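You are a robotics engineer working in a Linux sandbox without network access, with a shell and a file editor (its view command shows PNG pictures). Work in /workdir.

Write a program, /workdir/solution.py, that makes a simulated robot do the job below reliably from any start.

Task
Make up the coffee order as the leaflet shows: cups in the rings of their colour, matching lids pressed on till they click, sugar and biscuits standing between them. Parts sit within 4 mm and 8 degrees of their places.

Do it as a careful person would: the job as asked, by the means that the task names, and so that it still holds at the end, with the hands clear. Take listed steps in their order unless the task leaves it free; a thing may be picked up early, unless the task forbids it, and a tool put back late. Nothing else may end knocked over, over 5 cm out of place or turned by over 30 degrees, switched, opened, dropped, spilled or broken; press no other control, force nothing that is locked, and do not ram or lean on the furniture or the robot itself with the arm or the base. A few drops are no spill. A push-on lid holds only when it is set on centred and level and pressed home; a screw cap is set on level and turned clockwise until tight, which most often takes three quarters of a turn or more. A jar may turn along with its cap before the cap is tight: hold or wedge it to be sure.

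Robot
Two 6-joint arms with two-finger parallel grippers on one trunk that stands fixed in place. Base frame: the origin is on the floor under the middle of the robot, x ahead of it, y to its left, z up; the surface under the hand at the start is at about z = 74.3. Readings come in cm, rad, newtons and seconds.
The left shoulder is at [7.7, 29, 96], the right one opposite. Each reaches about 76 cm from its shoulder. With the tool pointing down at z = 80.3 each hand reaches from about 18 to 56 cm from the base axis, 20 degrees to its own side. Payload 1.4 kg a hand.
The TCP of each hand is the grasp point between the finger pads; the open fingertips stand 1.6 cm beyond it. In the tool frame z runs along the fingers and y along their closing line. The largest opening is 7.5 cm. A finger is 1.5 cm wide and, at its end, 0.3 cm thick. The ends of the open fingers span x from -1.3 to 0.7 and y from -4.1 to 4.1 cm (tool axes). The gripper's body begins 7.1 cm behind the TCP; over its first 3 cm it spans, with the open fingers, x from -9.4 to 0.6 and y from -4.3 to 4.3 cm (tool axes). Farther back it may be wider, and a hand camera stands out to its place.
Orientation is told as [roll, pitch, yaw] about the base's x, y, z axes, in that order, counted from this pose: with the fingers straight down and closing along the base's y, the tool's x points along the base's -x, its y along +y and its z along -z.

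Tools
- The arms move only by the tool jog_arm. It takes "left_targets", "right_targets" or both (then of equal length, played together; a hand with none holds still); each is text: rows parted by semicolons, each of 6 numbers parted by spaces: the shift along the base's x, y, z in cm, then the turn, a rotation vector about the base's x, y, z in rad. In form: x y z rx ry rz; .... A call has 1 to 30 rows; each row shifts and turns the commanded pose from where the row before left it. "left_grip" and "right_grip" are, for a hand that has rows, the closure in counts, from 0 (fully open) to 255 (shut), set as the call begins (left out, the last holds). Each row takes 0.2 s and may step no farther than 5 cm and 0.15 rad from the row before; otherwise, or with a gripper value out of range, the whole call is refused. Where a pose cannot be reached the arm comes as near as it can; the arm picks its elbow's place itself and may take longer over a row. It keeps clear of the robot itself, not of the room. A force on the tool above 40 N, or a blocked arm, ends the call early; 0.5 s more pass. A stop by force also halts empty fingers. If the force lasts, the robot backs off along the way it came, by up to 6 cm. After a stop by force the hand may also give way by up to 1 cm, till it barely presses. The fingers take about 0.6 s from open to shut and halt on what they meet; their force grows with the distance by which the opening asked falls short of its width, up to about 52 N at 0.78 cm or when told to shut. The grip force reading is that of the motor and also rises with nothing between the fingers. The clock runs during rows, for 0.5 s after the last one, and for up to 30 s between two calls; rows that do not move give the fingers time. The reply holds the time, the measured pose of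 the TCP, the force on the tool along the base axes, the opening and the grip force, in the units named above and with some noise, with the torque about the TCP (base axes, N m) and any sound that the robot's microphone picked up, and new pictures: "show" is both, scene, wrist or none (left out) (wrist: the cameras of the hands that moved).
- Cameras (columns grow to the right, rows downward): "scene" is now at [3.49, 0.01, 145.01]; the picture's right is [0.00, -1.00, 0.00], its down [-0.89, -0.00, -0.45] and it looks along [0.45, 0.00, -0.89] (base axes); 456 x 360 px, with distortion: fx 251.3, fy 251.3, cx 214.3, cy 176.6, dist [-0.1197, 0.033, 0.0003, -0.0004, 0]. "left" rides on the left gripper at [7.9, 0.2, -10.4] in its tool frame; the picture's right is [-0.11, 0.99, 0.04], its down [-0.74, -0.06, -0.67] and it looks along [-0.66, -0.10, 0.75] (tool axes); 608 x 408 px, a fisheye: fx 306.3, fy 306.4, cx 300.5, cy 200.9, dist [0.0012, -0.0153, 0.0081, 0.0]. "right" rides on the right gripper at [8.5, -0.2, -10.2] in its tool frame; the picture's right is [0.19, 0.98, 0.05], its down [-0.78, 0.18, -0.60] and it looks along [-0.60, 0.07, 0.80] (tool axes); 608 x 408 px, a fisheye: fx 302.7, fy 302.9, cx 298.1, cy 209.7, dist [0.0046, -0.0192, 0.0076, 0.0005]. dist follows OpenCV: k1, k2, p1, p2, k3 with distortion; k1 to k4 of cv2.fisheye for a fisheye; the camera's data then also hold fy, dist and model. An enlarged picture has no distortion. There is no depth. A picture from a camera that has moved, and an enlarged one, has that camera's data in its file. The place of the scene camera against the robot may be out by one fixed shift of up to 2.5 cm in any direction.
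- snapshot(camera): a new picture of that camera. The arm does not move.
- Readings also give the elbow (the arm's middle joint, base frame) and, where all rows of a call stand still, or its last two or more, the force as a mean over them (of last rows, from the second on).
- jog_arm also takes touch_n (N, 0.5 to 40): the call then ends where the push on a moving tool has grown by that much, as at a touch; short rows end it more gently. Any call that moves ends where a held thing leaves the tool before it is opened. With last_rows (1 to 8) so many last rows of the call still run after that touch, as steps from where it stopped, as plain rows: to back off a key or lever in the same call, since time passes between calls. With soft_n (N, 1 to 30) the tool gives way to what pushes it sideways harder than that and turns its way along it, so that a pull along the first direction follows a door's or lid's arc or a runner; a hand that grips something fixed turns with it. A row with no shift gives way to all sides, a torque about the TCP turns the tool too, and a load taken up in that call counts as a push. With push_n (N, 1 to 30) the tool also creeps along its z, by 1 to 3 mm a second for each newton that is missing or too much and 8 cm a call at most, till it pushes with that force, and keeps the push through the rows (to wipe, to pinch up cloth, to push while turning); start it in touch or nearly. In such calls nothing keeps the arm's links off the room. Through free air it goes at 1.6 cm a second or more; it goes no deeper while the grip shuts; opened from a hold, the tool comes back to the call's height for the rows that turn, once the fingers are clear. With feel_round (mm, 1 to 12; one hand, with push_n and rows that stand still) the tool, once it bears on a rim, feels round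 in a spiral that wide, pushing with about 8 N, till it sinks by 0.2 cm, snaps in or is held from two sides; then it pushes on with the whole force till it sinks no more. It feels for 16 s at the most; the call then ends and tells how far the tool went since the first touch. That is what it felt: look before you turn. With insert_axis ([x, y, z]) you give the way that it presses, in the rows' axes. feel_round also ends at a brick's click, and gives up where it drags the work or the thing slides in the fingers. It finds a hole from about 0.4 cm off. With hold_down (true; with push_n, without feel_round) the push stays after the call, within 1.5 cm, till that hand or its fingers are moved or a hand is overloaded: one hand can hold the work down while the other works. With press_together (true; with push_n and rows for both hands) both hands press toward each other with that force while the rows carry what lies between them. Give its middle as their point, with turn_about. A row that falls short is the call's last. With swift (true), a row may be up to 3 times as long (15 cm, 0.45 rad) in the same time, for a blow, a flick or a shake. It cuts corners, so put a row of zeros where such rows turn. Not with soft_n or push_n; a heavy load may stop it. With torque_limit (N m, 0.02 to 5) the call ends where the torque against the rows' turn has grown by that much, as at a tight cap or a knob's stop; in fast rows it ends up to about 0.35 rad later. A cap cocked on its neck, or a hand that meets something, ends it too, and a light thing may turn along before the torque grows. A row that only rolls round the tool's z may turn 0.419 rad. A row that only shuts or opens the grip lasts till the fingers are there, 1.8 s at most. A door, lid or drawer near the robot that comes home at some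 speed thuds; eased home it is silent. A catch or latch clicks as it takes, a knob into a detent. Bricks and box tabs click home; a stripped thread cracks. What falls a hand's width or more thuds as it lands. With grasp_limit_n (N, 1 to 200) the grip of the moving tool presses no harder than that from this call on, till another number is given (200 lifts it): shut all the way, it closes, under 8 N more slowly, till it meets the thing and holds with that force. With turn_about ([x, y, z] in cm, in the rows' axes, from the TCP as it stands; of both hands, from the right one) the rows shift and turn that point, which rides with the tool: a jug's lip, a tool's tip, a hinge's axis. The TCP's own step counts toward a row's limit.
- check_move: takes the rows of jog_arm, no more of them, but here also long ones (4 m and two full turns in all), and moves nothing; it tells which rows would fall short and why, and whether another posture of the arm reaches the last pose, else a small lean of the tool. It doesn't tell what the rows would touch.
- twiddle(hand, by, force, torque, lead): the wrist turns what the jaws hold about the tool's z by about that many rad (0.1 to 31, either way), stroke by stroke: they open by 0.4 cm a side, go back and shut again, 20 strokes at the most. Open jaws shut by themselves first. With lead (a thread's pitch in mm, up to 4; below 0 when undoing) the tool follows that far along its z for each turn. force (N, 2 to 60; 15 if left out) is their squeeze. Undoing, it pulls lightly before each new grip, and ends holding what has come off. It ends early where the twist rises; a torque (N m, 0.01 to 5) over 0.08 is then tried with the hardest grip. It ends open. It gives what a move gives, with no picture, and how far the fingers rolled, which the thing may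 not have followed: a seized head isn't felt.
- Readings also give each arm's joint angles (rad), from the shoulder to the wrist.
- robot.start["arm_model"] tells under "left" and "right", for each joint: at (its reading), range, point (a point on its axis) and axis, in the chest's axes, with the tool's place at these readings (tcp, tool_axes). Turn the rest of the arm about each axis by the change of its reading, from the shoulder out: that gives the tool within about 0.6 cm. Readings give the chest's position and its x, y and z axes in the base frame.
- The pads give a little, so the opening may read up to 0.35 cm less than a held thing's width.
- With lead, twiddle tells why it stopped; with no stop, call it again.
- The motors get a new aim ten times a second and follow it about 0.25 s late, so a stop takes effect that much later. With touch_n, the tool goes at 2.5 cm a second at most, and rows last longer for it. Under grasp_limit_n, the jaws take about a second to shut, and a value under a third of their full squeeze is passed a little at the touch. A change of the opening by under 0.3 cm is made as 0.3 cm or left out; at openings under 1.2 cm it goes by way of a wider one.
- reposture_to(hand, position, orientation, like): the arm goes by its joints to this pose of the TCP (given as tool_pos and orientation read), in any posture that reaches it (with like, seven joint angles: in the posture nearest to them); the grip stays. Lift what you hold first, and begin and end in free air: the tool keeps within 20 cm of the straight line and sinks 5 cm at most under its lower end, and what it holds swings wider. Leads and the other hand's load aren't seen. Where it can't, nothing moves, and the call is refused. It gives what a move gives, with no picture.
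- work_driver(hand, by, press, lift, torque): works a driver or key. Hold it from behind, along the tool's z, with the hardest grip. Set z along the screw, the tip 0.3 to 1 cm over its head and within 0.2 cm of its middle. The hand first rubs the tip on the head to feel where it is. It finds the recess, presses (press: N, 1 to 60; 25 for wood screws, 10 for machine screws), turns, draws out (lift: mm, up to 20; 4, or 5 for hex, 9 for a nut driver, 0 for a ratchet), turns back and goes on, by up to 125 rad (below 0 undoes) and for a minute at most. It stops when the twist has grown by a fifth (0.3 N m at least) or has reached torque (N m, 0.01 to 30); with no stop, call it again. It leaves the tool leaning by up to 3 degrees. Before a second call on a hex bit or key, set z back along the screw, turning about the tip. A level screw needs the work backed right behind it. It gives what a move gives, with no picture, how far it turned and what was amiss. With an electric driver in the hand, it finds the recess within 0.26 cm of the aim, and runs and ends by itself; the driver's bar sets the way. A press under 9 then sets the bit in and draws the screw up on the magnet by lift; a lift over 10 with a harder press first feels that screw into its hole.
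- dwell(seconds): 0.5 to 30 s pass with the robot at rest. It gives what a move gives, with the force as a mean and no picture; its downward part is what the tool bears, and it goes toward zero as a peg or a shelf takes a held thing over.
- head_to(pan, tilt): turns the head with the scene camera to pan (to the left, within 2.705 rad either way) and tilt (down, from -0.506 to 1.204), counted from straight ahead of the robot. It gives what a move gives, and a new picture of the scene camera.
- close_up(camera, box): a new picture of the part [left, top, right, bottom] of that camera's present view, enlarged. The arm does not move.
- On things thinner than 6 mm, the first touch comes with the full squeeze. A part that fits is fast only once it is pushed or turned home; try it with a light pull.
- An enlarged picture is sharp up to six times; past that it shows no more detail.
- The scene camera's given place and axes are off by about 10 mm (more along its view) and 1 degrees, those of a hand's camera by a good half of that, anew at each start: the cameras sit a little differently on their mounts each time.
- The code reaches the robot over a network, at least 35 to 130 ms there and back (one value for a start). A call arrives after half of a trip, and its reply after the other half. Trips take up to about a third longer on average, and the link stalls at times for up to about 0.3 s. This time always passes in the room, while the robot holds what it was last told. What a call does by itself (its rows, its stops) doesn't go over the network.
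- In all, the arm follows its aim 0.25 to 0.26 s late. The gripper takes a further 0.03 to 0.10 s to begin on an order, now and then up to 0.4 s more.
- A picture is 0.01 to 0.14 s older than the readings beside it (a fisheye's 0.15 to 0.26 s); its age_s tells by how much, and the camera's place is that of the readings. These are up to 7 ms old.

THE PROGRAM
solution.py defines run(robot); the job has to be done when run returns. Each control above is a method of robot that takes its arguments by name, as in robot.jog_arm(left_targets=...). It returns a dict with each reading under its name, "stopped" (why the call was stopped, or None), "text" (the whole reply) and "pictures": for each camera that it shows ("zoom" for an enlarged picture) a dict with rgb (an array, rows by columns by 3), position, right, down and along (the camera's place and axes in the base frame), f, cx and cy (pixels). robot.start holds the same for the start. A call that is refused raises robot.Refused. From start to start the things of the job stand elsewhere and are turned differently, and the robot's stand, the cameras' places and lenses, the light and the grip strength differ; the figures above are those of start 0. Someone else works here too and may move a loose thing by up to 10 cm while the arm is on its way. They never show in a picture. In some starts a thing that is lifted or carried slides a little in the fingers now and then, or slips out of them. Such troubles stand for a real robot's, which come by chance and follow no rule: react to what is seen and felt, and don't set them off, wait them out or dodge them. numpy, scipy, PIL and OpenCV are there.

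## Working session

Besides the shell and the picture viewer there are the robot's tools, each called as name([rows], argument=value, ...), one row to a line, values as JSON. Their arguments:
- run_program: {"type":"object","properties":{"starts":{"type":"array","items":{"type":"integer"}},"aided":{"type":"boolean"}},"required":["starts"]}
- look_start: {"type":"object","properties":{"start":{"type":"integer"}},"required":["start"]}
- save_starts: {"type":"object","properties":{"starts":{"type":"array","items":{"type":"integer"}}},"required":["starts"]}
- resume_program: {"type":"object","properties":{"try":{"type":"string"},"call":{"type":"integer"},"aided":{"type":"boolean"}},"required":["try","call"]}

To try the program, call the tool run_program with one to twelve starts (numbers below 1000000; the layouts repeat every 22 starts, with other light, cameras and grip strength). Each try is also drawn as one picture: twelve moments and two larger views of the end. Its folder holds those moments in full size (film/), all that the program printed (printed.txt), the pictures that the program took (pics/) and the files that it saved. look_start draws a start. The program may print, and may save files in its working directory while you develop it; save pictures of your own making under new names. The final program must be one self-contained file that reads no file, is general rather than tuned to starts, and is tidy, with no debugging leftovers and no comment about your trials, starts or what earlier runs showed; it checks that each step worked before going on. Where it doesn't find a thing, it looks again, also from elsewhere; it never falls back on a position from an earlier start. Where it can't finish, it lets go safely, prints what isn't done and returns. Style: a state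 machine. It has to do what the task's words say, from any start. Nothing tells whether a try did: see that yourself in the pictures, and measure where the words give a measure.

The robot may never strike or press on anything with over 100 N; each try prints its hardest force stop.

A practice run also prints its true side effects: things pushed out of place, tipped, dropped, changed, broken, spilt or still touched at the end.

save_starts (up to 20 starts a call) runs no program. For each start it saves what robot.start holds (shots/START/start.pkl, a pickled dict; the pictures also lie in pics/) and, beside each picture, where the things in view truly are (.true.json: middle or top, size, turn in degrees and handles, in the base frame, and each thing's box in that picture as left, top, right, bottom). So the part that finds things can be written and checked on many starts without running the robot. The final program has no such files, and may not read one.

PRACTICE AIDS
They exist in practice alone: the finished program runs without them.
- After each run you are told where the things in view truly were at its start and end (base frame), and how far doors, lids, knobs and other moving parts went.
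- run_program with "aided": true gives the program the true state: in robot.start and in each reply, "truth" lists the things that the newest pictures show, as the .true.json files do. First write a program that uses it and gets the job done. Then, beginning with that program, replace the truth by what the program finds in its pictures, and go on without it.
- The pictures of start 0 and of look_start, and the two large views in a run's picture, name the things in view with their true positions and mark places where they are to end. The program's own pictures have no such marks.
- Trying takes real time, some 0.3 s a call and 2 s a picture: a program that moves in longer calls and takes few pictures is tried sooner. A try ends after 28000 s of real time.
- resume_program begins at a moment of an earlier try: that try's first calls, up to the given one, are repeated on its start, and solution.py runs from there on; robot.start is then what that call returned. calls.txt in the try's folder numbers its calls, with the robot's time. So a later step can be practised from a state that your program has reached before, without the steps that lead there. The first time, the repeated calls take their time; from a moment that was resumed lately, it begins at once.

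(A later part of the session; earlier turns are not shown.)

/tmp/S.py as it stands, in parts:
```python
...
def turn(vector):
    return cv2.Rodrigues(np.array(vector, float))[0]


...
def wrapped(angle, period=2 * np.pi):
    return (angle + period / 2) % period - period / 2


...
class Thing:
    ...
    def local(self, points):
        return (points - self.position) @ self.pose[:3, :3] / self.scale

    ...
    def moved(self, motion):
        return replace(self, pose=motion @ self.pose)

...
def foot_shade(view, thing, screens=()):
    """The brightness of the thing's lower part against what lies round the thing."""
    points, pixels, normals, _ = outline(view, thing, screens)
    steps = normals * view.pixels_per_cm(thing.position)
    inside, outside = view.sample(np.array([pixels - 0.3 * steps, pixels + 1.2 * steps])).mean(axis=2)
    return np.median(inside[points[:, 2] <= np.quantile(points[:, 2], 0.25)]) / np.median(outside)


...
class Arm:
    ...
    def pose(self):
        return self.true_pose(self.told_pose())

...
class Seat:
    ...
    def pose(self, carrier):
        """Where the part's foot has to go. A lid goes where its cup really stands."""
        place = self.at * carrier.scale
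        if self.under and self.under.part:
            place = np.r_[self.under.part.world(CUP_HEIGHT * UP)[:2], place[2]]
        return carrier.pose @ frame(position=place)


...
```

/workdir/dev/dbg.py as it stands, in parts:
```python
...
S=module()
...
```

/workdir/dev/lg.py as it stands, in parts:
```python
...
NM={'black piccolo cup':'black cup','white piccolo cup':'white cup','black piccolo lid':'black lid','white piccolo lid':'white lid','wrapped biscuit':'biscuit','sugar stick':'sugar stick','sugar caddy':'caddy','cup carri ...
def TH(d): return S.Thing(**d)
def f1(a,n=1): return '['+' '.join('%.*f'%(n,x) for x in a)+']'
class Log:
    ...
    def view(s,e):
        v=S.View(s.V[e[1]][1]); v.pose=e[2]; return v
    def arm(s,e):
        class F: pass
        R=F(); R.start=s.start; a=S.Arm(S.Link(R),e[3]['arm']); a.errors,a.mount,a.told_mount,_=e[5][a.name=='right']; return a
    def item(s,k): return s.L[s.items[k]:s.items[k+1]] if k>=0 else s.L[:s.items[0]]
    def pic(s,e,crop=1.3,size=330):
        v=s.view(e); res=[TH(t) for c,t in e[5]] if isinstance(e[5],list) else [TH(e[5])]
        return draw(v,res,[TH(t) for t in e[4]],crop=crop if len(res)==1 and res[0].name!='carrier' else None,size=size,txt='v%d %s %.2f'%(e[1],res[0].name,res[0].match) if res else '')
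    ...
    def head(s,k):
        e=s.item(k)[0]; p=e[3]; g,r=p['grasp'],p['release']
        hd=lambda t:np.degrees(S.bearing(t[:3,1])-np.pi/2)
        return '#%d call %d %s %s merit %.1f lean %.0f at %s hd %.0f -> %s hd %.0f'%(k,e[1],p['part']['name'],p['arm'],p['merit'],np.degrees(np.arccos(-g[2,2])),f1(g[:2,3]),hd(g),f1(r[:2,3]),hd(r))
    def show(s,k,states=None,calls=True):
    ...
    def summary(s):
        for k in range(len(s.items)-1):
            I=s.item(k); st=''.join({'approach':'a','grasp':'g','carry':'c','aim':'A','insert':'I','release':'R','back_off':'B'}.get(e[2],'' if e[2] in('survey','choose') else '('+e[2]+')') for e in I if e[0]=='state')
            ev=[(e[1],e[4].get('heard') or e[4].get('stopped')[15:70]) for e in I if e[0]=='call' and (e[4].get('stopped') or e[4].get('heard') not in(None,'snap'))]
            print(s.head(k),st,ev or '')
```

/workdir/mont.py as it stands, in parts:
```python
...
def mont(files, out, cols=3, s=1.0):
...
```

```bash
cd /workdir/dev && export OMP_NUM_THREADS=1 && python3 -c "
from lg import *
g=Log('9:0'); g.show(6)
" | head -62 | cut -c1-230;  python3 -c "
from lg import *
g=Log('9:0'); g.show(7); g=Log('9:7'); g.show(3)
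" | cut -c1-330
```

```text
#6 call 281 black lid left merit 2.0 lean 20 at [44.6 30.7] hd 1 -> [29.7 4.4] hd -47
-- approach
282 [25.43 -18.81 -12.59] {'grip': 39} -> [44.26 30.88 12.86] F [-2 0 -0] w6.32 g0 T[45.3 30.6 75.1]0 
283 [0.01 -0.05 -8.31]  -> [44.62 30.91 4.83] F [0 0 1] w6.32 g0 T[45.3 30.6 75.1]0 
     v90 black lid m0.98 n53 d[0.11 -0.11 0.14] r[0.0 -0.0 0.0] at [45.03 30.63 0.15]
-- grasp
285 [0.07 -0.22 -0.82]  -> [44.47 30.72 3.87] F [-1 -1 2] w6.32 g0 T[45.3 30.6 75.1]0 
286 [0.17 -0.08 -0.80]  -> [44.59 30.56 3.05] F [2 0 0] w6.32 g0 T[45.3 30.6 75.1]0 
287 [0.09 0.05 -0.50]  -> [44.99 30.59 2.74] F [0 1 1] w6.32 g0 T[45.3 30.6 75.1]0 
288 [-0.19 0.03 -0.21]  -> [44.89 30.64 2.58] F [0 -0 1] w6.32 g0 T[45.3 30.6 75.1]0 
289 [0.00 0.00 0.00] {'grasp_limit_n': 12, 'grip': 255} -> [44.91 30.66 2.61] F [-0 -1 2] w5.44 g11 T[45.3 30.6 75.1]0 
290 [-0.05 0.14 9.97]  -> [44.50 30.60 11.73] F [-0 0 -0] w5.44 g11 T[44.8 30.6 84.2]1 
     v91 black lid m0.92 n47 d[-0.06 0.01 -0.05] r[0.5 -0.3 -0.0] at [44.55 30.61 9.25]
-- carry
292 [-15.91 -27.95 0.44]  -> [29.77 4.46 12.23] F [-1 2 0] w5.44 g11 T[29.9 4.3 84.9]0 
-- aim
     v92 black lid m0.82 n41 d[0.02 0.03 0.05] r[0.1 0.2 -0.0] at [29.83 4.43 9.80]
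     v93 carrier m0.98 n131 d[-0.03 -0.00 0.02] r[-0.1 -0.0 -0.1] at [36.38 -2.27 0.02]
295 [0.05 -0.18 -2.02]  -> [30.00 4.16 10.56] F [1 0 1] w5.44 g11 T[30.2 4.0 83.2]1 
296 [-0.10 0.06 -0.71]  -> [29.79 4.26 9.77] F [0 -1 2] w5.44 g11 T[30.0 4.1 82.5]0 
297 [0.00 0.00 0.00]  -> [29.79 4.26 9.78] F [-0 1 1] w5.44 g11 T[30.0 4.1 82.5]0 
     v94 black lid m0.61 n30 d[-0.02 -0.02 -0.03] r[-1.5 -1.2 -0.0] at [29.83 4.21 7.33]
     v94 black lid m0.85 n39 d[0.67 -0.99 -0.50] r[5.8 0.2 0.0] at [30.52 3.24 6.85]
     v95 carrier m0.96 n166 d[-0.02 -0.00 -0.02] r[0.1 -0.0 0.0] at [36.36 -2.27 0.00]
300 [0.00 0.00 0.00]  -> [29.79 4.26 9.78] F [1 0 -0] w5.44 g11 T[30.0 4.1 82.5]0 
     v96 black lid m0.73 n32 d[-0.00 -0.03 -0.02] r[-0.1 -0.6 0.0] at [30.52 3.21 6.83]
     v97 carrier m0.97 n168 d[-0.00 0.00 0.00] r[0.0 -0.0 -0.0] at [36.36 -2.27 0.00]
303 [0.00 0.00 0.00]  -> [29.79 4.26 9.78] F [0 1 0] w5.44 g11 T[30.0 4.1 82.5]0 
     v98 black lid m0.80 n35 d[0.01 -0.01 -0.01] r[0.0 0.1 0.0] at [30.53 3.20 6.82]
     v99 carrier m0.98 n169 d[-0.00 0.00 -0.00] r[0.0 0.0 0.0] at [36.36 -2.27 0.00]
306 [0.00 0.00 0.00]  -> [29.79 4.26 9.78] F [0 1 2] w5.44 g11 T[30.0 4.1 82.5]0 
-- insert
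307 [-0.38 0.97 -0.34]  -> [29.36 4.94 9.26] F [4 -2 2] w5.44 g11 T[29.5 4.7 81.9]5 
308 [-0.11 0.47 -0.22]  -> [29.52 5.19 9.24] F [0 -2 1] w5.44 g12 T[29.7 4.7 81.9]7 
309 [-0.24 0.26 -0.22]  -> [29.47 5.41 9.04] F [3 -5 1] w5.44 g11 T[29.6 5.0 81.7]10 
310 [-0.30 0.53 -0.82]  -> [29.43 5.41 8.92] F [1 -0 5] w5.44 g11 T[29.7 5.0 81.6]9 
311 [-0.64 1.02 -1.09]  -> [29.46 5.46 8.84] F [-0 1 9] w5.44 g11 T[29.7 5.0 81.6]9 
312 [-1.03 1.29 -1.26]  -> [29.35 5.46 8.71] F [0 1 17] w5.44 g11 T[29.7 5.0 81.6]9 
313 [-0.53 0.97 -0.83]  -> [29.43 5.55 8.63] F [-1 0 18] w5.44 g11 T[29.8 5.0 81.6]9 
314 [-0.84 0.86 -0.87]  -> [29.29 5.60 8.50] F [-2 2 22] w5.44 g12 T[29.8 5.0 81.6]9 
315 [-1.07 1.13 -1.02]  -> [29.03 5.82 7.96] F [-2 3 28] w5.44 g12 T[29.9 5.0 81.6]9 
316 [-1.24 1.39 -1.13]  -> [28.94 5.76 7.85] F [-2 2 33] w5.44 g12 T[29.9 5.0 81.6]9 
317 [-1.23 1.36 -1.10]  -> [29.95 4.70 9.04] F [-1 2 3] w5.44 g12 T[30.3 4.4 81.8]9 {'stopped': 'stopped in row 4 (left hand): the force on the tool passed its limit at 41 N (the readings are from after the stop); the commanded po
318 [0.00 0.00 0.00]  -> [29.96 4.72 9.02] F [-1 1 4] w5.44 g11 T[30.3 4.4 81.8]9 
319 [0.01 0.02 -0.02]  -> [29.90 4.83 8.94] F [1 1 3] w5.44 g11 T[30.2 4.4 81.7]6 
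320 [0.00 0.00 1.20]  -> [29.49 5.29 9.01] F [1 0 0] w5.44 g11 T[29.7 4.9 81.7]9 
-- aim
     v100 black lid m0.85 n23 d[0.22 -0.15 0.02] r[-1.8 -1.3 -0.0] at [30.41 3.80 6.17]
     v101 carrier m0.95 n159 d[-0.04 -0.04 0.02] r[-0.0 0.1 -0.1] at [36.36 -2.31 0.02]
323 [0.00 0.00 0.00]  -> [29.48 5.30 9.01] F [0 -0 -1] w5.44 g11 T[29.7 4.9 81.7]9 
     v102 black lid m0.89 n24 d[0.01 -0.01 -0.02] r[-0.4 -0.2 -0.0] at [30.41 3.79 6.15]
     v103 carrier m0.95 n159 d[-0.00 0.00 0.00] r[0.0 0.0 -0.0] at [36.36 -2.31 0.02]
326 [0.00 0.00 0.00]  -> [29.48 5.30 9.01] F [1 -0 0] w5.44 g11 T[29.7 4.9 81.7]9 
     v104 black lid m0.85 n23 d[0.02 -0.02 -0.01] r[-0.1 0.2 -0.0] at [30.43 3.78 6.14]
     v105 carrier m0.96 n161 d[-0.00 0.00 -0.00] r[0.0 0.0 0.0] at [36.36 -2.31 0.02]
329 [0.00 0.00 0.00]  -> [29.48 5.30 9.01] F [-0 0 0] w5.44 g11 T[29.7 4.9 81.7]9 
     v106 black lid m0.85 n23 d[0.01 -0.00 -0.00] r[0.0 0.1 -0.0] at [30.44 3.77 6.14]
     v107 carrier m0.96 n161 d[0.00 -0.00 0.00] r[0.0 -0.0 0.0] at [36.36 -2.31 0.02]
332 [0.00 0.00 0.00]  -> [29.48 5.30 9.01] F [1 -0 0] w5.44 g12 T[29.7 4.9 81.7]9 
-- insert
333 [-0.79 1.06 -1.17]  -> [29.39 5.46 8.95] F [1 1 3] w5.44 g12 T[29.7 5.1 81.7]10 
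334 [-0.86 1.36 -1.29]  -> [29.41 5.62 8.81] F [-0 1 8] w5.44 g11 T[29.7 5.2 81.6]9 
#7 call 494 black lid left merit 2.0 lean 20 at [33.9 34.2] hd 9 -> [27.6 -5.0] hd -58
-- approach
495 [14.68 -14.99 -12.59] {'grip': 39} -> [33.96 35.59 9.83] F [1 -0 0] w6.32 g0 T[34.5 34.2 75.1]0 
496 [0.01 -0.03 -8.33]  -> [34.00 35.65 3.38] F [-9 -0 28] w6.28 g0 T[34.6 34.2 75.1]0 
     v161 black lid m0.98 n48 d[0.15 0.06 -0.01] r[0.0 -0.0 0.0] at [34.37 34.29 -0.01]
-- grasp
498 [0.04 -1.03 -0.80]  -> [33.91 35.45 3.09] F [-10 4 34] w6.26 g0 T[34.6 34.2 75.1]0 
499 [0.10 -0.88 -0.69]  -> [33.74 35.62 3.69] F [-1 1 3] w6.32 g0 T[34.5 34.2 75.1]0 {'stopped': 'stopped in row 2 (left hand): the force on the tool passed its limit at 46 N (the readings are from after the stop); the commanded pose is now the measured one'}
-- back_off
500 [0.00 0.00 0.00]  -> [34.08 35.65 3.65] F [-1 0 3] w6.32 g0 T[34.7 34.3 75.1]0 
501 [0.00 0.00 0.00] {'grip': 39} -> [34.12 35.64 3.65] F [-0 0 3] w6.32 g0 T[34.7 34.3 75.1]0 
502 [0.37 0.06 10.48]  -> [34.14 35.46 13.00] F [1 -0 -2] w6.32 g0 T[34.7 34.2 75.1]0 
#3 call 164 white lid right merit 2.0 lean 20 at [34.6 -34.5] hd -9 -> [25.7 -0.2] hd 57
-- approach
165 [14.18 12.75 -14.29] {'grip': 42} -> [34.67 -34.60 12.69] F [0 -0 0] w6.31 g0 T[34.9 -34.8 74.5]0 
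166 [-0.01 -0.00 -8.10]  -> [34.81 -34.55 4.70] F [-0 -0 1] w6.31 g0 T[34.9 -34.8 74.5]0 
     v57 white lid m0.95 n52 d[0.07 -0.07 -0.01] r[-0.0 0.0 0.0] at [35.02 -34.60 -0.02]
-- grasp
168 [-0.07 0.00 -0.80]  -> [34.65 -34.51 3.79] F [-1 -1 1] w6.31 g0 T[34.9 -34.8 74.5]0 
169 [0.05 -0.03 -0.80]  -> [34.73 -34.54 3.02] F [-0 -1 1] w6.31 g0 T[34.9 -34.8 74.5]0 
170 [-0.01 -0.01 -0.65]  -> [34.79 -34.52 2.41] F [-0 -0 3] w6.31 g0 T[34.9 -34.8 74.5]0 
171 [0.00 0.00 0.00] {'grasp_limit_n': 12, 'grip': 255} -> [34.79 -34.63 2.42] F [-0 0 1] w5.99 g0 T[34.9 -34.8 74.5]0 {'stopped': 'stopped in row 1 (right hand): the force on the tool passed its limit at 40 N (the readings are from after the stop); the commanded pose is now the measured one'}
-- back_off
172 [0.00 0.00 0.00]  -> [34.80 -34.62 2.43] F [1 -0 2] w5.99 g0 T[34.9 -34.8 74.5]0 
173 [0.00 0.00 0.00] {'grip': 42} -> [34.81 -34.64 2.45] F [-0 0 -0] w6.29 g0 T[35.0 -34.7 74.5]0 
174 [0.04 -0.01 11.58]  -> [34.70 -34.63 13.65] F [1 1 0] w6.29 g0 T[35.0 -34.7 74.5]0 Traceback (most recent call last):
  File "<string>", line 3, in <module>
    g=Log('9:0'); g.show(6)
                  ~~~~~~^^^
  File "/workdir/dev/lg.py", line 40, in show
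    print(e[1],f1(rows.sum(0)[:3],2),{x.replace(h+'_',''):y for x,y in k_.items() if 'targets' not in x} or '','->',f1(P-[0,0,z0],2),'F',f1(r[h+'_ft_force'],0),'w%.2f g%.0f'%(r[h+'_gripper_width'],r[h+'_grip_force']),'T'+f1(t['centre'])+str(t.get('tilt','')) if t else '',ex or '')
    ~~~~~^^^^^^^^^^^^^^^^^^^^^^^^^^^^^^^^^^^^^^^^^^^^^^^^^^^^^^^^^^^^^^^^^^^^^^^^^^^^^^^^^^^^^^^^^^^^^^^^^^^^^^^^^^^^^^^^^^^^^^^^^^^^^^^^^^^^^^^^^^^^^^^^^^^^^^^^^^^^^^^^^^^^^^^^^^^^^^^^^^^^^^^^^^^^^^^^^^^^^^^^^^^^^^^^^^^^^^^^^^^^^^^^^^^^^^^^^^^^^^^^^^^^^^^^^^^^^^^^^^^^^^^^^^^^^^^^
BrokenPipeError: [Errno 32] Broken pipe
```

```bash
cd /workdir/dev && export OMP_NUM_THREADS=1 && cat > t20.py <<'EOF'
from lg import *
ims=[]
for r,k in (('9:8',4),('9:7',2)):
    g=Log(r)
    for e in g.item(k):
        if e[0]=='scan' and e[3]['name']=='black cup':
            v=g.view(e); sc=[TH(t) for t in e[4]]
            print(r,e[1],[(round(c,2),f1(t['pose'][:2,3]),round(t['match'],2),round(float(S.foot_shade(v,TH(t),sc)),2)) for c,t in e[5]])
            ims.append(g.pic(e,size=750))
mont(ims[::2],'/workdir/v/a.png',2)
EOF
python3 t20.py
```

```text
9:8 64 [(np.float64(0.36), '[36.1 22.3]', np.float64(0.59), 0.36), (np.float64(0.22), '[29.5 35.2]', np.float64(0.58), 0.98), (np.float64(0.21), '[66.0 5.8]', np.float64(0.43), 0.4), (np.float64(0.2), '[44.3 33.0]', np.float64(0.4), 0.84)]
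9:8 65 [(np.float64(0.32), '[61.7 0.2]', np.float64(0.54), 1.82), (np.float64(0.22), '[64.5 -5.8]', np.float64(0.39), 0.36), (np.float64(0.34), '[65.2 -16.4]', np.float64(0.59), 1.14), (np.float64(0.36), '[62.9 -10.3]', np.float64(0.55), 1.01)]
9:7 55 [(np.float64(0.37), '[64.7 6.5]', np.float64(0.52), 0.33), (np.float64(0.46), '[21.3 23.3]', np.float64(0.61), 0.25), (np.float64(0.26), '[62.6 3.7]', np.float64(0.39), 0.55), (np.float64(0.27), '[29.7 33.2]', np.float64(0.65), 0.97)]
9:7 56 [(np.float64(0.49), '[66.6 -7.9]', np.float64(0.64), 0.29), (np.float64(0.3), '[58.0 -16.9]', np.float64(0.51), 1.37), (np.float64(0.31), '[61.9 2.1]', np.float64(0.48), 0.59), (np.float64(0.36), '[60.8 -18.9]', np.float64(0.52), 0.93)]
```

View /workdir/v/a.png

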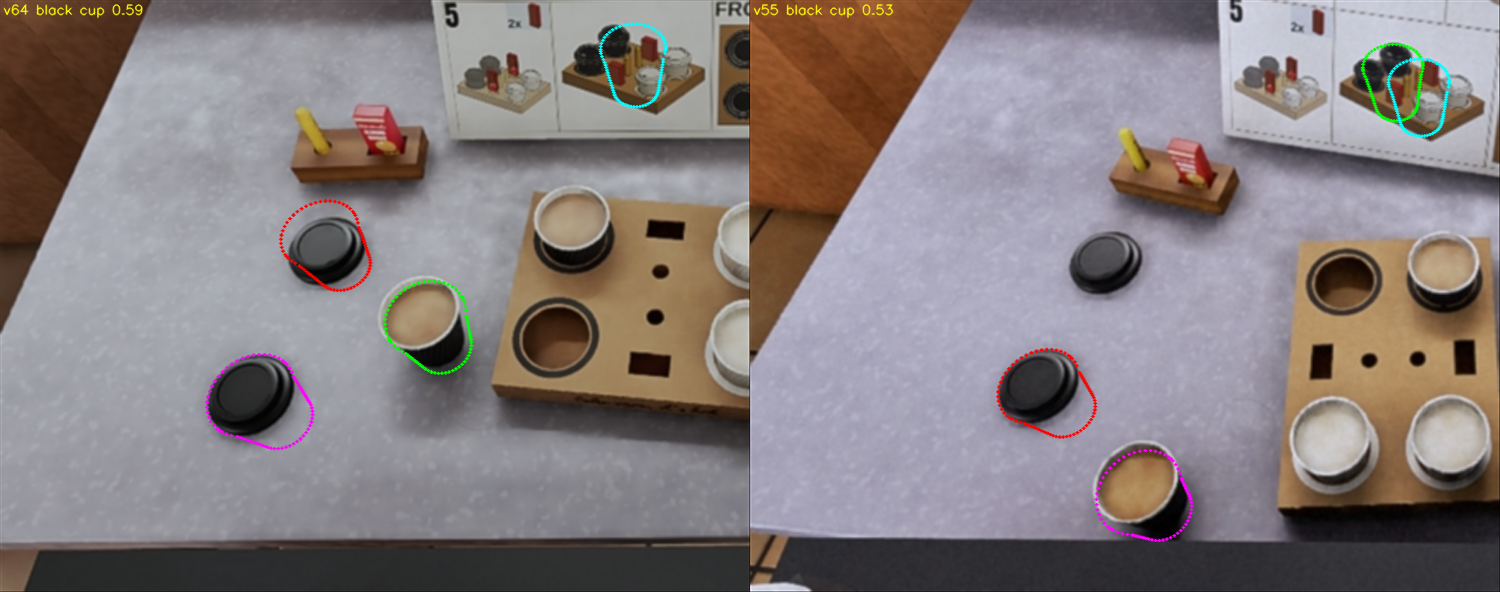

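```bash
cd /workdir/dev && export OMP_NUM_THREADS=1 && python3 -c "
from lg import *
for r in ('9:1','9:2','9:3','9:5'):
    print(r); g=Log(r); g.summary()
" | grep -v "agcAIR $" | cut -c1-200; python3 -c "
from lg import *
g=Log('9:9'); g.show(4,states=['aim','insert'])
" | cut -c1-130 | head -42;  python3 -c "
from lg import *
g=Log('10:2'); last=None
for e in g.L:
    if e[0]=='call' and 'truth' in e[4]:
        c=[t['centre'] for t in e[4]['truth'] if 'carrier' in t['name']]
        if c and c!=last: print(e[1],c); last=c
g.show(0,states=['insert','release'])
"
```

```text
9:1
#8 call 357 sugar stick left merit 2.0 lean 20 at [54.9 36.3] hd 7 -> [47.4 9.6] hd -26 agcAIR [(367, '4 (left hand): the held thing left the tool; the comman')]
#9 call 398 sugar stick right merit 1.1 lean 34 at [61.2 -15.5] hd 15 -> [43.5 9.6] hd 47 agcAIR [(408, '3 (right hand): the held thing left the tool; the comma')]
#11 call 480 biscuit right merit 1.1 lean 34 at [60.5 -9.9] hd 6 -> [39.5 10.2] hd -5 agcAIR(finish) 
9:2
#4 call 204 white lid right merit 2.0 lean 20 at [40.3 -25.2] hd 8 -> [36.7 12.9] hd 54 aB 
#9 call 379 sugar stick left merit 2.0 lean 20 at [55.4 33.1] hd 4 -> [39.3 6.1] hd -36 agcAIR [(389, '4 (left hand): the held thing left the tool; the comman')]
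#10 call 426 sugar stick right merit 1.3 lean 30 at [62.5 -18.9] hd 11 -> [43.0 5.9] hd 20 agcAIR [(437, '1 (right hand): the held thing left the tool; the comma')]
#11 call 470 biscuit left merit 1.7 lean 20 at [57.9 27.9] hd 25 -> [46.8 6.0] hd -0 agcAIAIAIAIR 
#12 call 553 biscuit right merit 1.1 lean 34 at [62.6 -13.4] hd -3 -> [35.3 6.0] hd -0 agcAIAIAIAIAIAIAIAIR(finish) 
9:3
#8 call 370 sugar stick right merit 1.1 lean 34 at [64.1 -21.6] hd 8 -> [43.1 -1.3] hd 38 agcAIAIAIAIR [(380, '3 (right hand): the held thing left the tool; the comma')]
#9 call 452 sugar stick left merit 1.1 lean 34 at [64.9 32.8] hd 3 -> [42.7 3.0] hd -24 agcAIR [(464, '2 (left hand): the held thing left the tool; the comman')]
#10 call 499 biscuit left merit 1.1 lean 34 at [64.7 27.2] hd -1 -> [43.6 -4.7] hd -85 agcAIR(finish) 
9:5
#0 call 39 white cup right merit 1.3 lean 30 at [49.7 -12.4] hd 22 -> [41.2 15.2] hd 52 agcAIAIR 
#8 call 386 sugar stick right merit 1.3 lean 30 at [61.1 -28.9] hd 1 -> [43.7 8.0] hd 45 agcAIR [(399, '3 (right hand): the held thing left the tool; the comma')]
#9 call 430 sugar stick left merit 1.3 lean 30 at [62.3 36.9] hd 7 -> [47.6 8.4] hd -15 agcAIR [(441, '1 (left hand): the held thing left the tool; the comman')]
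#10 call 474 biscuit left merit 1.6 lean 25 at [61.4 31.5] hd -10 -> [51.4 8.6] hd 3 agcAIAIAIAIAIR 
#11 call 566 biscuit right merit 1.4 lean 25 at [59.5 -23.6] hd 17 -> [39.8 8.0] hd 3 agcAIR(finish) 
#4 call 205 white lid right merit 2.0 lean 20 at [35.2 -28.7] hd 3 -> [28.8 4.4] hd 56
-- aim
     v70 white lid m1.00 n51 d[-0.02 0.03 -0.03] r[0.0 -0.0 0.0] at [29.00 4.33 9.49]
     v71 carrier m1.00 n199 d[0.02 0.08 -0.03] r[0.0 -0.1 0.0] at [36.47 -0.28 -0.03]
218 [-0.05 0.29 -2.01]  -> [28.69 4.51 10.04] F [-2 -4 0] w5.25 g14 T[29.4 5.4 81.8]0 
219 [0.08 -0.03 -0.34]  -> [28.86 4.46 9.83] F [-2 -3 1] w5.25 g14 T[29.4 5.4 81.5]0 
220 [-0.04 0.01 -0.20]  -> [28.74 4.50 9.59] F [1 2 1] w5.25 g14 T[29.4 5.4 81.3]0 
221 [0.00 0.00 0.00]  -> [28.74 4.49 9.58] F [-0 1 1] w5.25 g14 T[29.4 5.4 81.3]0 
     v72 white lid m0.70 n35 d[-0.04 -0.09 -0.08] r[-2.5 2.0 -0.0] at [28.84 4.61 7.02]
     v73 carrier m1.00 n210 d[0.07 -0.08 0.01] r[-0.0 -0.1 -0.2] at [36.54 -0.35 -0.02]
224 [0.06 -0.06 -0.08]  -> [28.77 4.33 9.00] F [2 1 0] w5.25 g14 T[29.4 5.3 80.7]2 
225 [0.04 0.04 0.33]  -> [28.70 4.29 9.22] F [-2 -3 -0] w5.25 g14 T[29.5 5.2 80.9]3 
226 [0.09 0.07 0.17]  -> [28.94 4.33 9.40] F [-2 -2 -1] w5.25 g14 T[29.5 5.4 81.1]4 
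227 [-0.08 0.05 0.04]  -> [28.81 4.42 9.44] F [1 1 0] w5.25 g14 T[29.5 5.4 81.1]4 
-- insert
228 [0.01 -0.01 -0.40]  -> [28.91 4.49 9.44] F [-2 -2 0] w5.25 g14 T[29.6 5.5 81.2]4 
229 [-0.06 -0.05 -0.40]  -> [28.94 4.59 9.24] F [0 0 0] w5.25 g14 T[29.6 5.6 81.0]4 
230 [-0.08 -0.13 -0.40]  -> [28.96 4.59 9.07] F [0 0 1] w5.25 g13 T[29.7 5.6 80.8]1 
231 [-0.09 -0.13 -0.41]  -> [29.06 4.56 9.00] F [1 2 4] w5.25 g13 T[29.7 5.6 80.7]0 
232 [-0.03 0.01 -0.47]  -> [28.93 4.68 8.91] F [-0 0 5] w5.25 g13 T[29.7 5.7 80.7]2 
233 [-0.85 -1.18 -1.45]  -> [28.96 4.70 8.73] F [-1 -1 8] w5.24 g13 T[29.8 5.8 80.5]8 
234 [-1.21 -1.63 -1.76]  -> [28.93 4.76 8.64] F [-1 -1 14] w5.24 g14 T[29.8 5.8 80.5]8 
235 [-0.84 -1.21 -1.17]  -> [28.88 4.74 8.54] F [-1 -1 19] w5.24 g13 T[29.8 5.8 80.5]8 
236 [-0.72 -0.95 -1.00]  -> [28.84 4.76 8.46] F [-2 -2 23] w5.24 g14 T[29.9 5.9 80.5]8 
237 [-0.95 -1.41 -1.22]  -> [28.59 4.47 7.81] F [-1 -3 27] w5.24 g13 T[29.9 5.9 80.5]8 
238 [-0.69 -1.40 -1.11]  -> [28.63 4.45 7.72] F [-1 -2 30] w5.24 g12 T[29.9 6.0 80.5]8 
239 [-0.83 -1.15 -1.05]  -> [28.57 4.54 7.64] F [-1 -2 36] w5.24 g13 T[30.0 6.1 80.5]8 
240 [-0.74 -1.40 -1.11]  -> [29.36 5.37 8.85] F [0 0 1] w5.24 g13 T[30.1 6.3 80.6]8 {'stopped': 'stopped in row 3 (right hand): th
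241 [0.00 0.00 0.00]  -> [29.35 5.37 8.85] F [-1 1 2] w5.24 g13 T[30.1 6.3 80.6]7 
242 [-0.01 0.00 0.00]  -> [29.35 5.37 8.85] F [0 -1 3] w5.24 g13 T[30.1 6.3 80.6]7 
243 [0.00 0.00 1.20]  -> [29.17 5.04 8.90] F [1 -1 3] w5.24 g13 T[29.9 6.0 80.6]6 
-- aim
     v74 white lid m0.60 n29 d[0.11 0.18 0.03] r[-8.6 7.9 -0.0] at [29.46 5.41 6.38]
     v74 white lid m0.59 n26 d[-0.36 -0.59 -0.46] r[14.3 -8.7 0.0] at [28.99 4.64 5.89]
     v75 carrier m0.99 n204 d[0.08 0.13 -0.01] r[-0.0 -0.1 -0.3] at [36.53 -0.22 -0.01]
246 [0.00 0.00 0.00]  -> [29.18 5.04 8.90] F [-0 0 3] w5.24 g12 T[29.9 6.0 80.6]6 
     v76 white lid m0.65 n32 d[-0.03 -0.03 0.02] r[0.3 0.2 -0.0] at [29.43 5.38 6.39]
     v76 white lid m0.84 n21 d[0.22 0.35 -0.98] r[14.6 -7.1 -0.2] at [29.69 5.76 5.40]
     v77 carrier m0.99 n205 d[0.00 0.00 -0.00] r[-0.0 -0.0 -0.0] at [36.54 -0.22 -0.02]
249 [0.00 0.00 0.00]  -> [29.18 5.04 8.90] F [-0 0 2] w5.24 g13 T[29.9 6.0 80.6]6 
     v78 white lid m0.67 n16 d[0.03 0.31 0.03] r[2.4 2.0 0.0] at [29.71 6.07 5.42]
     v78 white lid m0.88 n14 d[-0.26 -0.45 -0.05] r[19.0 -12.5 0.2] at [29.42 5.31 5.34]
1 [[41.7, 6.3, 74.6]]
119 [[41.1, 6.2, 74.6]]
120 [[40.7, 6.1, 74.6]]
122 [[40.1, 5.9, 74.6]]
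#0 call 38 sugar stick left merit 2.0 lean 20 at [55.5 33.1] hd 4 -> [39.2 6.0] hd -36
-- insert
66 [-0.00 0.00 -0.40]  -> [38.63 6.36 8.33] F [0 -1 1] w0.73 g0 T[39.4 6.4 79.4] 
67 [-0.00 0.02 -0.40]  -> [38.58 6.54 7.80] F [-1 -0 0] w0.73 g0 T[39.4 6.5 78.9] 
68 [0.03 -0.11 -0.40]  -> [38.77 6.45 7.53] F [2 -2 0] w0.73 g0 T[39.5 6.4 78.6] 
69 [-0.11 -0.04 -0.40]  -> [38.62 6.37 7.20] F [-0 0 1] w0.73 g0 T[39.4 6.4 78.3] 
70 [0.00 0.01 -0.40]  -> [38.63 6.35 6.78] F [1 -2 1] w0.73 g0 T[39.5 6.4 77.9] 
71 [-0.01 0.02 -0.40]  -> [38.56 6.30 6.35] F [1 1 2] w0.73 g0 T[39.5 6.4 77.5] 
72 [0.04 0.06 -0.40]  -> [38.57 6.44 5.92] F [0 -0 1] w0.73 g0 T[39.5 6.3 77.0] 
73 [0.04 -0.03 -0.20]  -> [38.62 6.43 5.75] F [-0 -1 1] w0.73 g0 T[39.5 6.3 77.0] 
-- release
74 [0.05 0.02 0.25]  -> [38.66 6.45 5.78] F [1 -0 1] w0.73 g0 T[39.6 6.3 77.0] 
75 [0.00 0.00 0.00] {'grip': 165} -> [38.65 6.43 5.78] F [0 -1 -0] w2.65 g0 T[39.5 6.3 77.0] 
76 [0.00 0.00 6.00]  -> [38.37 6.58 11.23] F [0 0 -1] w2.65 g0 T[39.5 6.3 77.0] 
     v30 carrier m0.96 n278 d[0.06 0.10 0.06] r[0.1 -0.0 0.2] at [41.38 5.97 0.06]
     v31 sugar stick m0.16 n9 d[0.22 -0.27 0.03] r[1.9 2.9 0.1] at [39.67 5.69 0.46]
79 [0.06 0.07 2.30]  -> [38.55 6.58 13.67] F [-1 0 -1] w2.65 g0 T[39.5 6.3 77.0] 
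```

```bash
cd /workdir/dev && export OMP_NUM_THREADS=1 && cat > t21.py <<'EOF'
from lg import *
import sys
def rel(r,nm,P,seat):
    T=[t for t in r.get('truth',[]) if NM.get(t['name'])==nm]; C=[t for t in r['truth'] if 'carrier' in t['name']]
    t=min(T,key=lambda t:S.norm(P[:2]-t['centre'][:2])); return t,C[0]
for r,k in (('9:2',11),('9:2',12),('9:5',10),('9:9',11)):
    g=Log(r); I=g.item(k); a=g.arm(I[0]); h=a.name; print(g.head(k)); seat=I[0][3]['seat']; z0=I[0][4]['pose'][2,3]; sc=I[0][4]['scale']
    held=None; car=None; st=None; line=''
    for e in I:
        if e[0]=='state':
            st=e[2]
            if line: print(line); line=''
            if st=='release': break
        elif e[0] in('fit','seek'):
            f=TH(e[5])
            if f.name=='carrier': car=f
            elif st!='approach' and e[0]=='fit': held=f.moved(S.inv(a.pose()))
        elif e[0]=='call' and h+'_tool_pos' in e[4]:
            a.link.readings=e[4]
            if st=='insert':
                p=held.moved(a.pose()); d=(car.local(p.position)-seat)*sc
                t,c=rel(e[4],'biscuit',p.position,seat)
                if not line: line='m%.2f tilt%s dyaw %s '%(held.match,t.get('tilt'),round(S.wrapped(t['turn']-c['turn'],180)) if 'turn' in t else list(t))
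                R=S.turn([0,0,np.radians(c.get('turn',0))]); td=(np.array(t['centre'])-c['centre'])@R-seat*sc
                line+=' | %.2f %.2f %.1f T%.1f %.1f F%.0f'%(*d,*td[:2],e[4][h+'_ft_force'][2])
EOF
python3 t21.py | cut -c1-260
```

```text
#11 call 470 biscuit left merit 1.7 lean 20 at [57.9 27.9] hd 25 -> [46.8 6.0] hd -0
m0.81 tilt4 dyaw ['name', 'centre', 'size', 'yaw', 'tilt', 'foot_top_z']  | -0.06 -0.09 2.8 T5.7 5.6 F-0 | -0.03 -0.10 2.7 T5.7 5.6 F1 | -0.05 -0.21 2.5 T5.8 5.6 F1 | 0.11 0.01 1.9 T5.6 5.7 F1 | 0.07 0.03 1.8 T5.6 5.7 F1 | 0.11 -0.00 1.8 T5.6 5.7 F1 | -0.02 -0
m0.78 tilt4 dyaw ['name', 'centre', 'size', 'yaw', 'tilt', 'foot_top_z']  | -0.14 -0.05 2.8 T5.7 5.6 F-0 | -0.04 -0.07 2.7 T5.7 5.6 F-0 | -0.18 -0.01 2.4 T5.7 5.6 F1 | -0.02 -0.13 2.2 T5.7 5.6 F0 | -0.20 -0.20 2.4 T5.9 5.5 F-0 | -0.09 -0.02 3.0 T5.7 5.6 F-1
m0.81 tilt4 dyaw ['name', 'centre', 'size', 'yaw', 'tilt', 'foot_top_z']  | -0.14 -0.07 2.8 T5.8 5.7 F0 | -0.12 -0.18 2.8 T5.9 5.7 F0 | -0.13 -0.07 2.4 T5.8 5.7 F0 | 0.04 -0.05 2.0 T5.7 5.8 F2 | 0.06 0.03 1.7 T5.7 5.8 F1 | 0.01 0.04 1.7 T5.7 5.8 F0 | -0.07 -0.
m0.82 tilt4 dyaw ['name', 'centre', 'size', 'yaw', 'tilt', 'foot_top_z']  | 0.08 0.05 2.6 T5.5 5.8 F-1 | -0.04 -0.09 2.6 T5.7 5.7 F-0 | -0.10 -0.26 2.4 T5.9 5.6 F1 | -0.03 -0.07 2.0 T5.7 5.7 F0 | -0.04 -0.04 1.8 T5.7 5.6 F2 | -0.10 -0.21 1.5 T5.8 5.6 F0 | -0.0
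#12 call 553 biscuit right merit 1.1 lean 34 at [62.6 -13.4] hd -3 -> [35.3 6.0] hd -0
m0.70 tilt6 dyaw ['name', 'centre', 'size', 'yaw', 'tilt', 'foot_top_z']  | 0.12 -0.01 2.7 T-5.6 -5.5 F1 | 0.03 -0.01 2.3 T-5.7 -5.6 F1 | 0.02 -0.10 2.3 T-5.7 -5.5 F4 | 0.02 -0.22 2.3 T-5.7 -5.5 F3 | 0.03 -0.21 2.2 T-5.7 -5.5 F5 | 0.03 -0.24 2.3 T-5.7 -5.5 F1 
m0.62 tilt6 dyaw ['name', 'centre', 'size', 'yaw', 'tilt', 'foot_top_z']  | -0.03 0.71 3.4 T-5.7 -5.6 F0 | -0.15 0.77 3.0 T-5.8 -5.7 F1 | -0.11 0.73 2.6 T-5.8 -5.7 F0 | -0.16 0.67 2.2 T-5.7 -5.7 F-0 | -0.20 0.61 2.2 T-5.7 -5.7 F4 | -0.06 0.77 2.2 T-5.7 -5.7 F2
m0.59 tilt3 dyaw ['name', 'centre', 'size', 'yaw', 'tilt', 'foot_top_z']  | 0.21 -1.10 2.3 T-5.7 -5.7 F-1 | 0.27 -1.10 2.2 T-5.6 -5.6 F0 | 0.22 -1.06 1.8 T-5.7 -5.6 F1 | 0.19 -1.23 1.7 T-5.7 -5.6 F4 | 0.19 -1.16 1.6 T-5.7 -5.5 F2 | 0.22 -1.18 1.7 T-5.7 -5.5 F1
m0.81 tilt5 dyaw ['name', 'centre', 'size', 'yaw', 'tilt', 'foot_top_z']  | 0.01 -0.01 2.6 T-5.7 -5.7 F0 | 0.15 -0.10 2.6 T-5.7 -5.6 F1 | 0.08 -0.02 2.3 T-5.7 -5.6 F-0 | 0.09 -0.04 2.1 T-5.7 -5.6 F2 | 0.06 -0.12 2.1 T-5.7 -5.6 F4 | 0.12 -0.04 2.2 T-5.8 -5.6 F-
m0.73 tilt5 dyaw ['name', 'centre', 'size', 'yaw', 'tilt', 'foot_top_z']  | 0.29 -0.28 3.0 T-5.6 -5.4 F-1 | 0.08 -0.10 2.6 T-5.7 -5.6 F1 | -0.08 0.08 2.2 T-5.8 -5.8 F1 | -0.06 0.04 2.1 T-5.8 -5.8 F2 | -0.04 0.02 2.0 T-5.8 -5.7 F4 | -0.11 0.02 2.1 T-5.8 -5.8 F-
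m0.79 tilt4 dyaw ['name', 'centre', 'size', 'yaw', 'tilt', 'foot_top_z']  | -0.03 0.00 2.6 T-5.6 -5.7 F1 | 0.12 -0.13 2.3 T-5.6 -5.5 F1 | 0.09 -0.04 2.2 T-5.6 -5.6 F2 | 0.18 -0.05 2.2 T-5.6 -5.5 F4 | 0.11 -0.14 2.2 T-5.6 -5.5 F5 | 0.11 -0.17 2.2 T-5.6 -5.5 F2 
m0.74 tilt4 dyaw ['name', 'centre', 'size', 'yaw', 'tilt', 'foot_top_z']  | -0.10 0.06 2.7 T-5.6 -5.9 F1 | 0.17 -0.08 2.8 T-5.5 -5.6 F-1 | 0.06 -0.22 2.5 T-5.5 -5.6 F3 | 0.10 0.01 2.2 T-5.6 -5.7 F2 | 0.10 -0.03 2.2 T-5.6 -5.7 F1 | 0.07 -0.08 2.3 T-5.6 -5.7 F1 
m0.72 tilt5 dyaw ['name', 'centre', 'size', 'yaw', 'tilt', 'foot_top_z']  | 0.16 -0.06 3.0 T-5.7 -5.5 F-1 | 0.22 -0.01 2.8 T-5.7 -5.5 F-1 | 0.03 0.05 2.4 T-5.8 -5.7 F2 | -0.20 0.08 1.8 T-5.9 -5.8 F1 | -0.13 0.14 1.4 T-5.9 -5.7 F1 | 0.00 -0.12 1.2 T-5.8 -5.5 F-
#10 call 474 biscuit left merit 1.6 lean 25 at [61.4 31.5] hd -10 -> [51.4 8.6] hd 3
m0.77 tilt4 dyaw ['name', 'centre', 'size', 'yaw', 'tilt', 'foot_top_z']  | -0.38 -0.12 2.7 T5.9 5.7 F1 | -0.32 -0.18 2.5 T5.9 5.6 F1 | -0.21 -0.20 2.5 T5.9 5.7 F3 | -0.42 -0.38 2.6 T6.1 5.5 F1 | -0.21 0.14 3.0 T5.6 5.8 F-2
m0.71 tilt4 dyaw ['name', 'centre', 'size', 'yaw', 'tilt', 'foot_top_z']  | -0.05 -0.06 2.9 T5.8 6.0 F-1 | -0.20 -0.08 2.8 T5.8 6.0 F-0 | 0.06 -0.16 2.6 T5.9 6.1 F0 | -0.08 -0.21 2.5 T6.0 6.0 F1 | -0.33 -0.34 2.6 T6.1 5.8 F0 | -0.06 0.15 3.0 T5.7 6.0 F-1
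m0.74 tilt4 dyaw ['name', 'centre', 'size', 'yaw', 'tilt', 'foot_top_z']  | -0.03 -0.00 2.6 T5.8 6.2 F0 | -0.05 -0.06 2.6 T5.9 6.1 F2 | -0.25 -0.46 2.5 T6.2 5.9 F2 | -0.44 -0.53 2.4 T6.3 5.7 F2 | -0.70 -0.66 2.4 T6.4 5.5 F-1 | -0.48 -0.28 3.1 T6.0 5.7 F0
m0.69 tilt5 dyaw ['name', 'centre', 'size', 'yaw', 'tilt', 'foot_top_z']  | 0.08 0.06 2.6 T5.8 6.2 F0 | -0.02 -0.19 2.6 T6.0 6.1 F1 | -0.35 -0.62 2.2 T6.4 5.8 F2 | -0.52 -0.61 2.0 T6.5 5.8 F0 | -0.36 -0.53 2.1 T6.3 5.7 F2 | -0.58 -0.70 2.1 T6.5 5.5 F1 | -0.28 
m0.71 tilt3 dyaw ['name', 'centre', 'size', 'yaw', 'tilt', 'foot_top_z']  | -0.04 -0.08 2.8 T5.8 6.1 F-0 | -0.03 -0.14 2.6 T5.9 6.1 F0 | 0.02 -0.12 2.3 T5.9 6.1 F1 | -0.02 0.02 1.9 T5.8 6.1 F1 | -0.10 -0.07 1.7 T5.9 6.1 F2 | 0.01 -0.11 1.3 T5.9 6.1 F1 | -0.10 
#11 call 624 biscuit left merit 1.6 lean 20 at [53.0 19.6] hd -6 -> [36.1 -6.1] hd -94
m0.98 tilt4 dyaw ['name', 'centre', 'size', 'yaw', 'tilt', 'foot_top_z']  | 0.13 0.22 3.0 T-0.7 -12.4 F2 | 0.25 0.24 2.9 T-0.8 -12.4 F3 | 0.20 0.17 2.9 T-0.8 -12.4 F4 | 0.39 0.09 2.6 T-1.1 -12.4 F4 | 2.99 -2.47 2.9 T-3.4 -9.6 F-0 | 3.00 -2.59 3.9 T-3.3 -9.5 F-
m0.96 tilt4 dyaw ['name', 'centre', 'size', 'yaw', 'tilt', 'foot_top_z']  | -0.02 0.05 3.1 T-0.4 -12.1 F1 | -0.03 0.27 3.0 T-0.4 -12.4 F2 | 0.07 0.25 2.8 T-0.6 -12.3 F3 | 0.13 0.34 2.7 T-0.6 -12.5 F5 | 2.85 -2.34 2.9 T-3.1 -9.7 F-1 | 2.94 -2.43 4.0 T-3.2 -9.6 
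m0.96 tilt4 dyaw ['name', 'centre', 'size', 'yaw', 'tilt', 'foot_top_z']  | -0.07 0.23 2.9 T-0.4 -12.4 F4 | 0.09 0.30 2.7 T-0.6 -12.4 F4 | 0.19 0.32 2.6 T-0.7 -12.5 F3 | 0.43 0.36 2.4 T-0.9 -12.6 F4 | 3.01 -2.19 2.7 T-3.2 -9.8 F-0 | 3.08 -2.42 3.6 T-3.3 -9.6 F
m0.96 tilt4 dyaw ['name', 'centre', 'size', 'yaw', 'tilt', 'foot_top_z']  | -0.06 0.05 2.9 T-0.3 -12.1 F0 | -0.04 0.15 2.6 T-0.3 -12.1 F2 | -0.09 0.08 2.1 T-0.3 -12.1 F1 | -0.03 -0.08 1.6 T-0.3 -12.0 F1 | -0.00 0.14 1.4 T-0.2 -12.1 F-1 | -0.05 -0.02 0.9 T-0.3 
```

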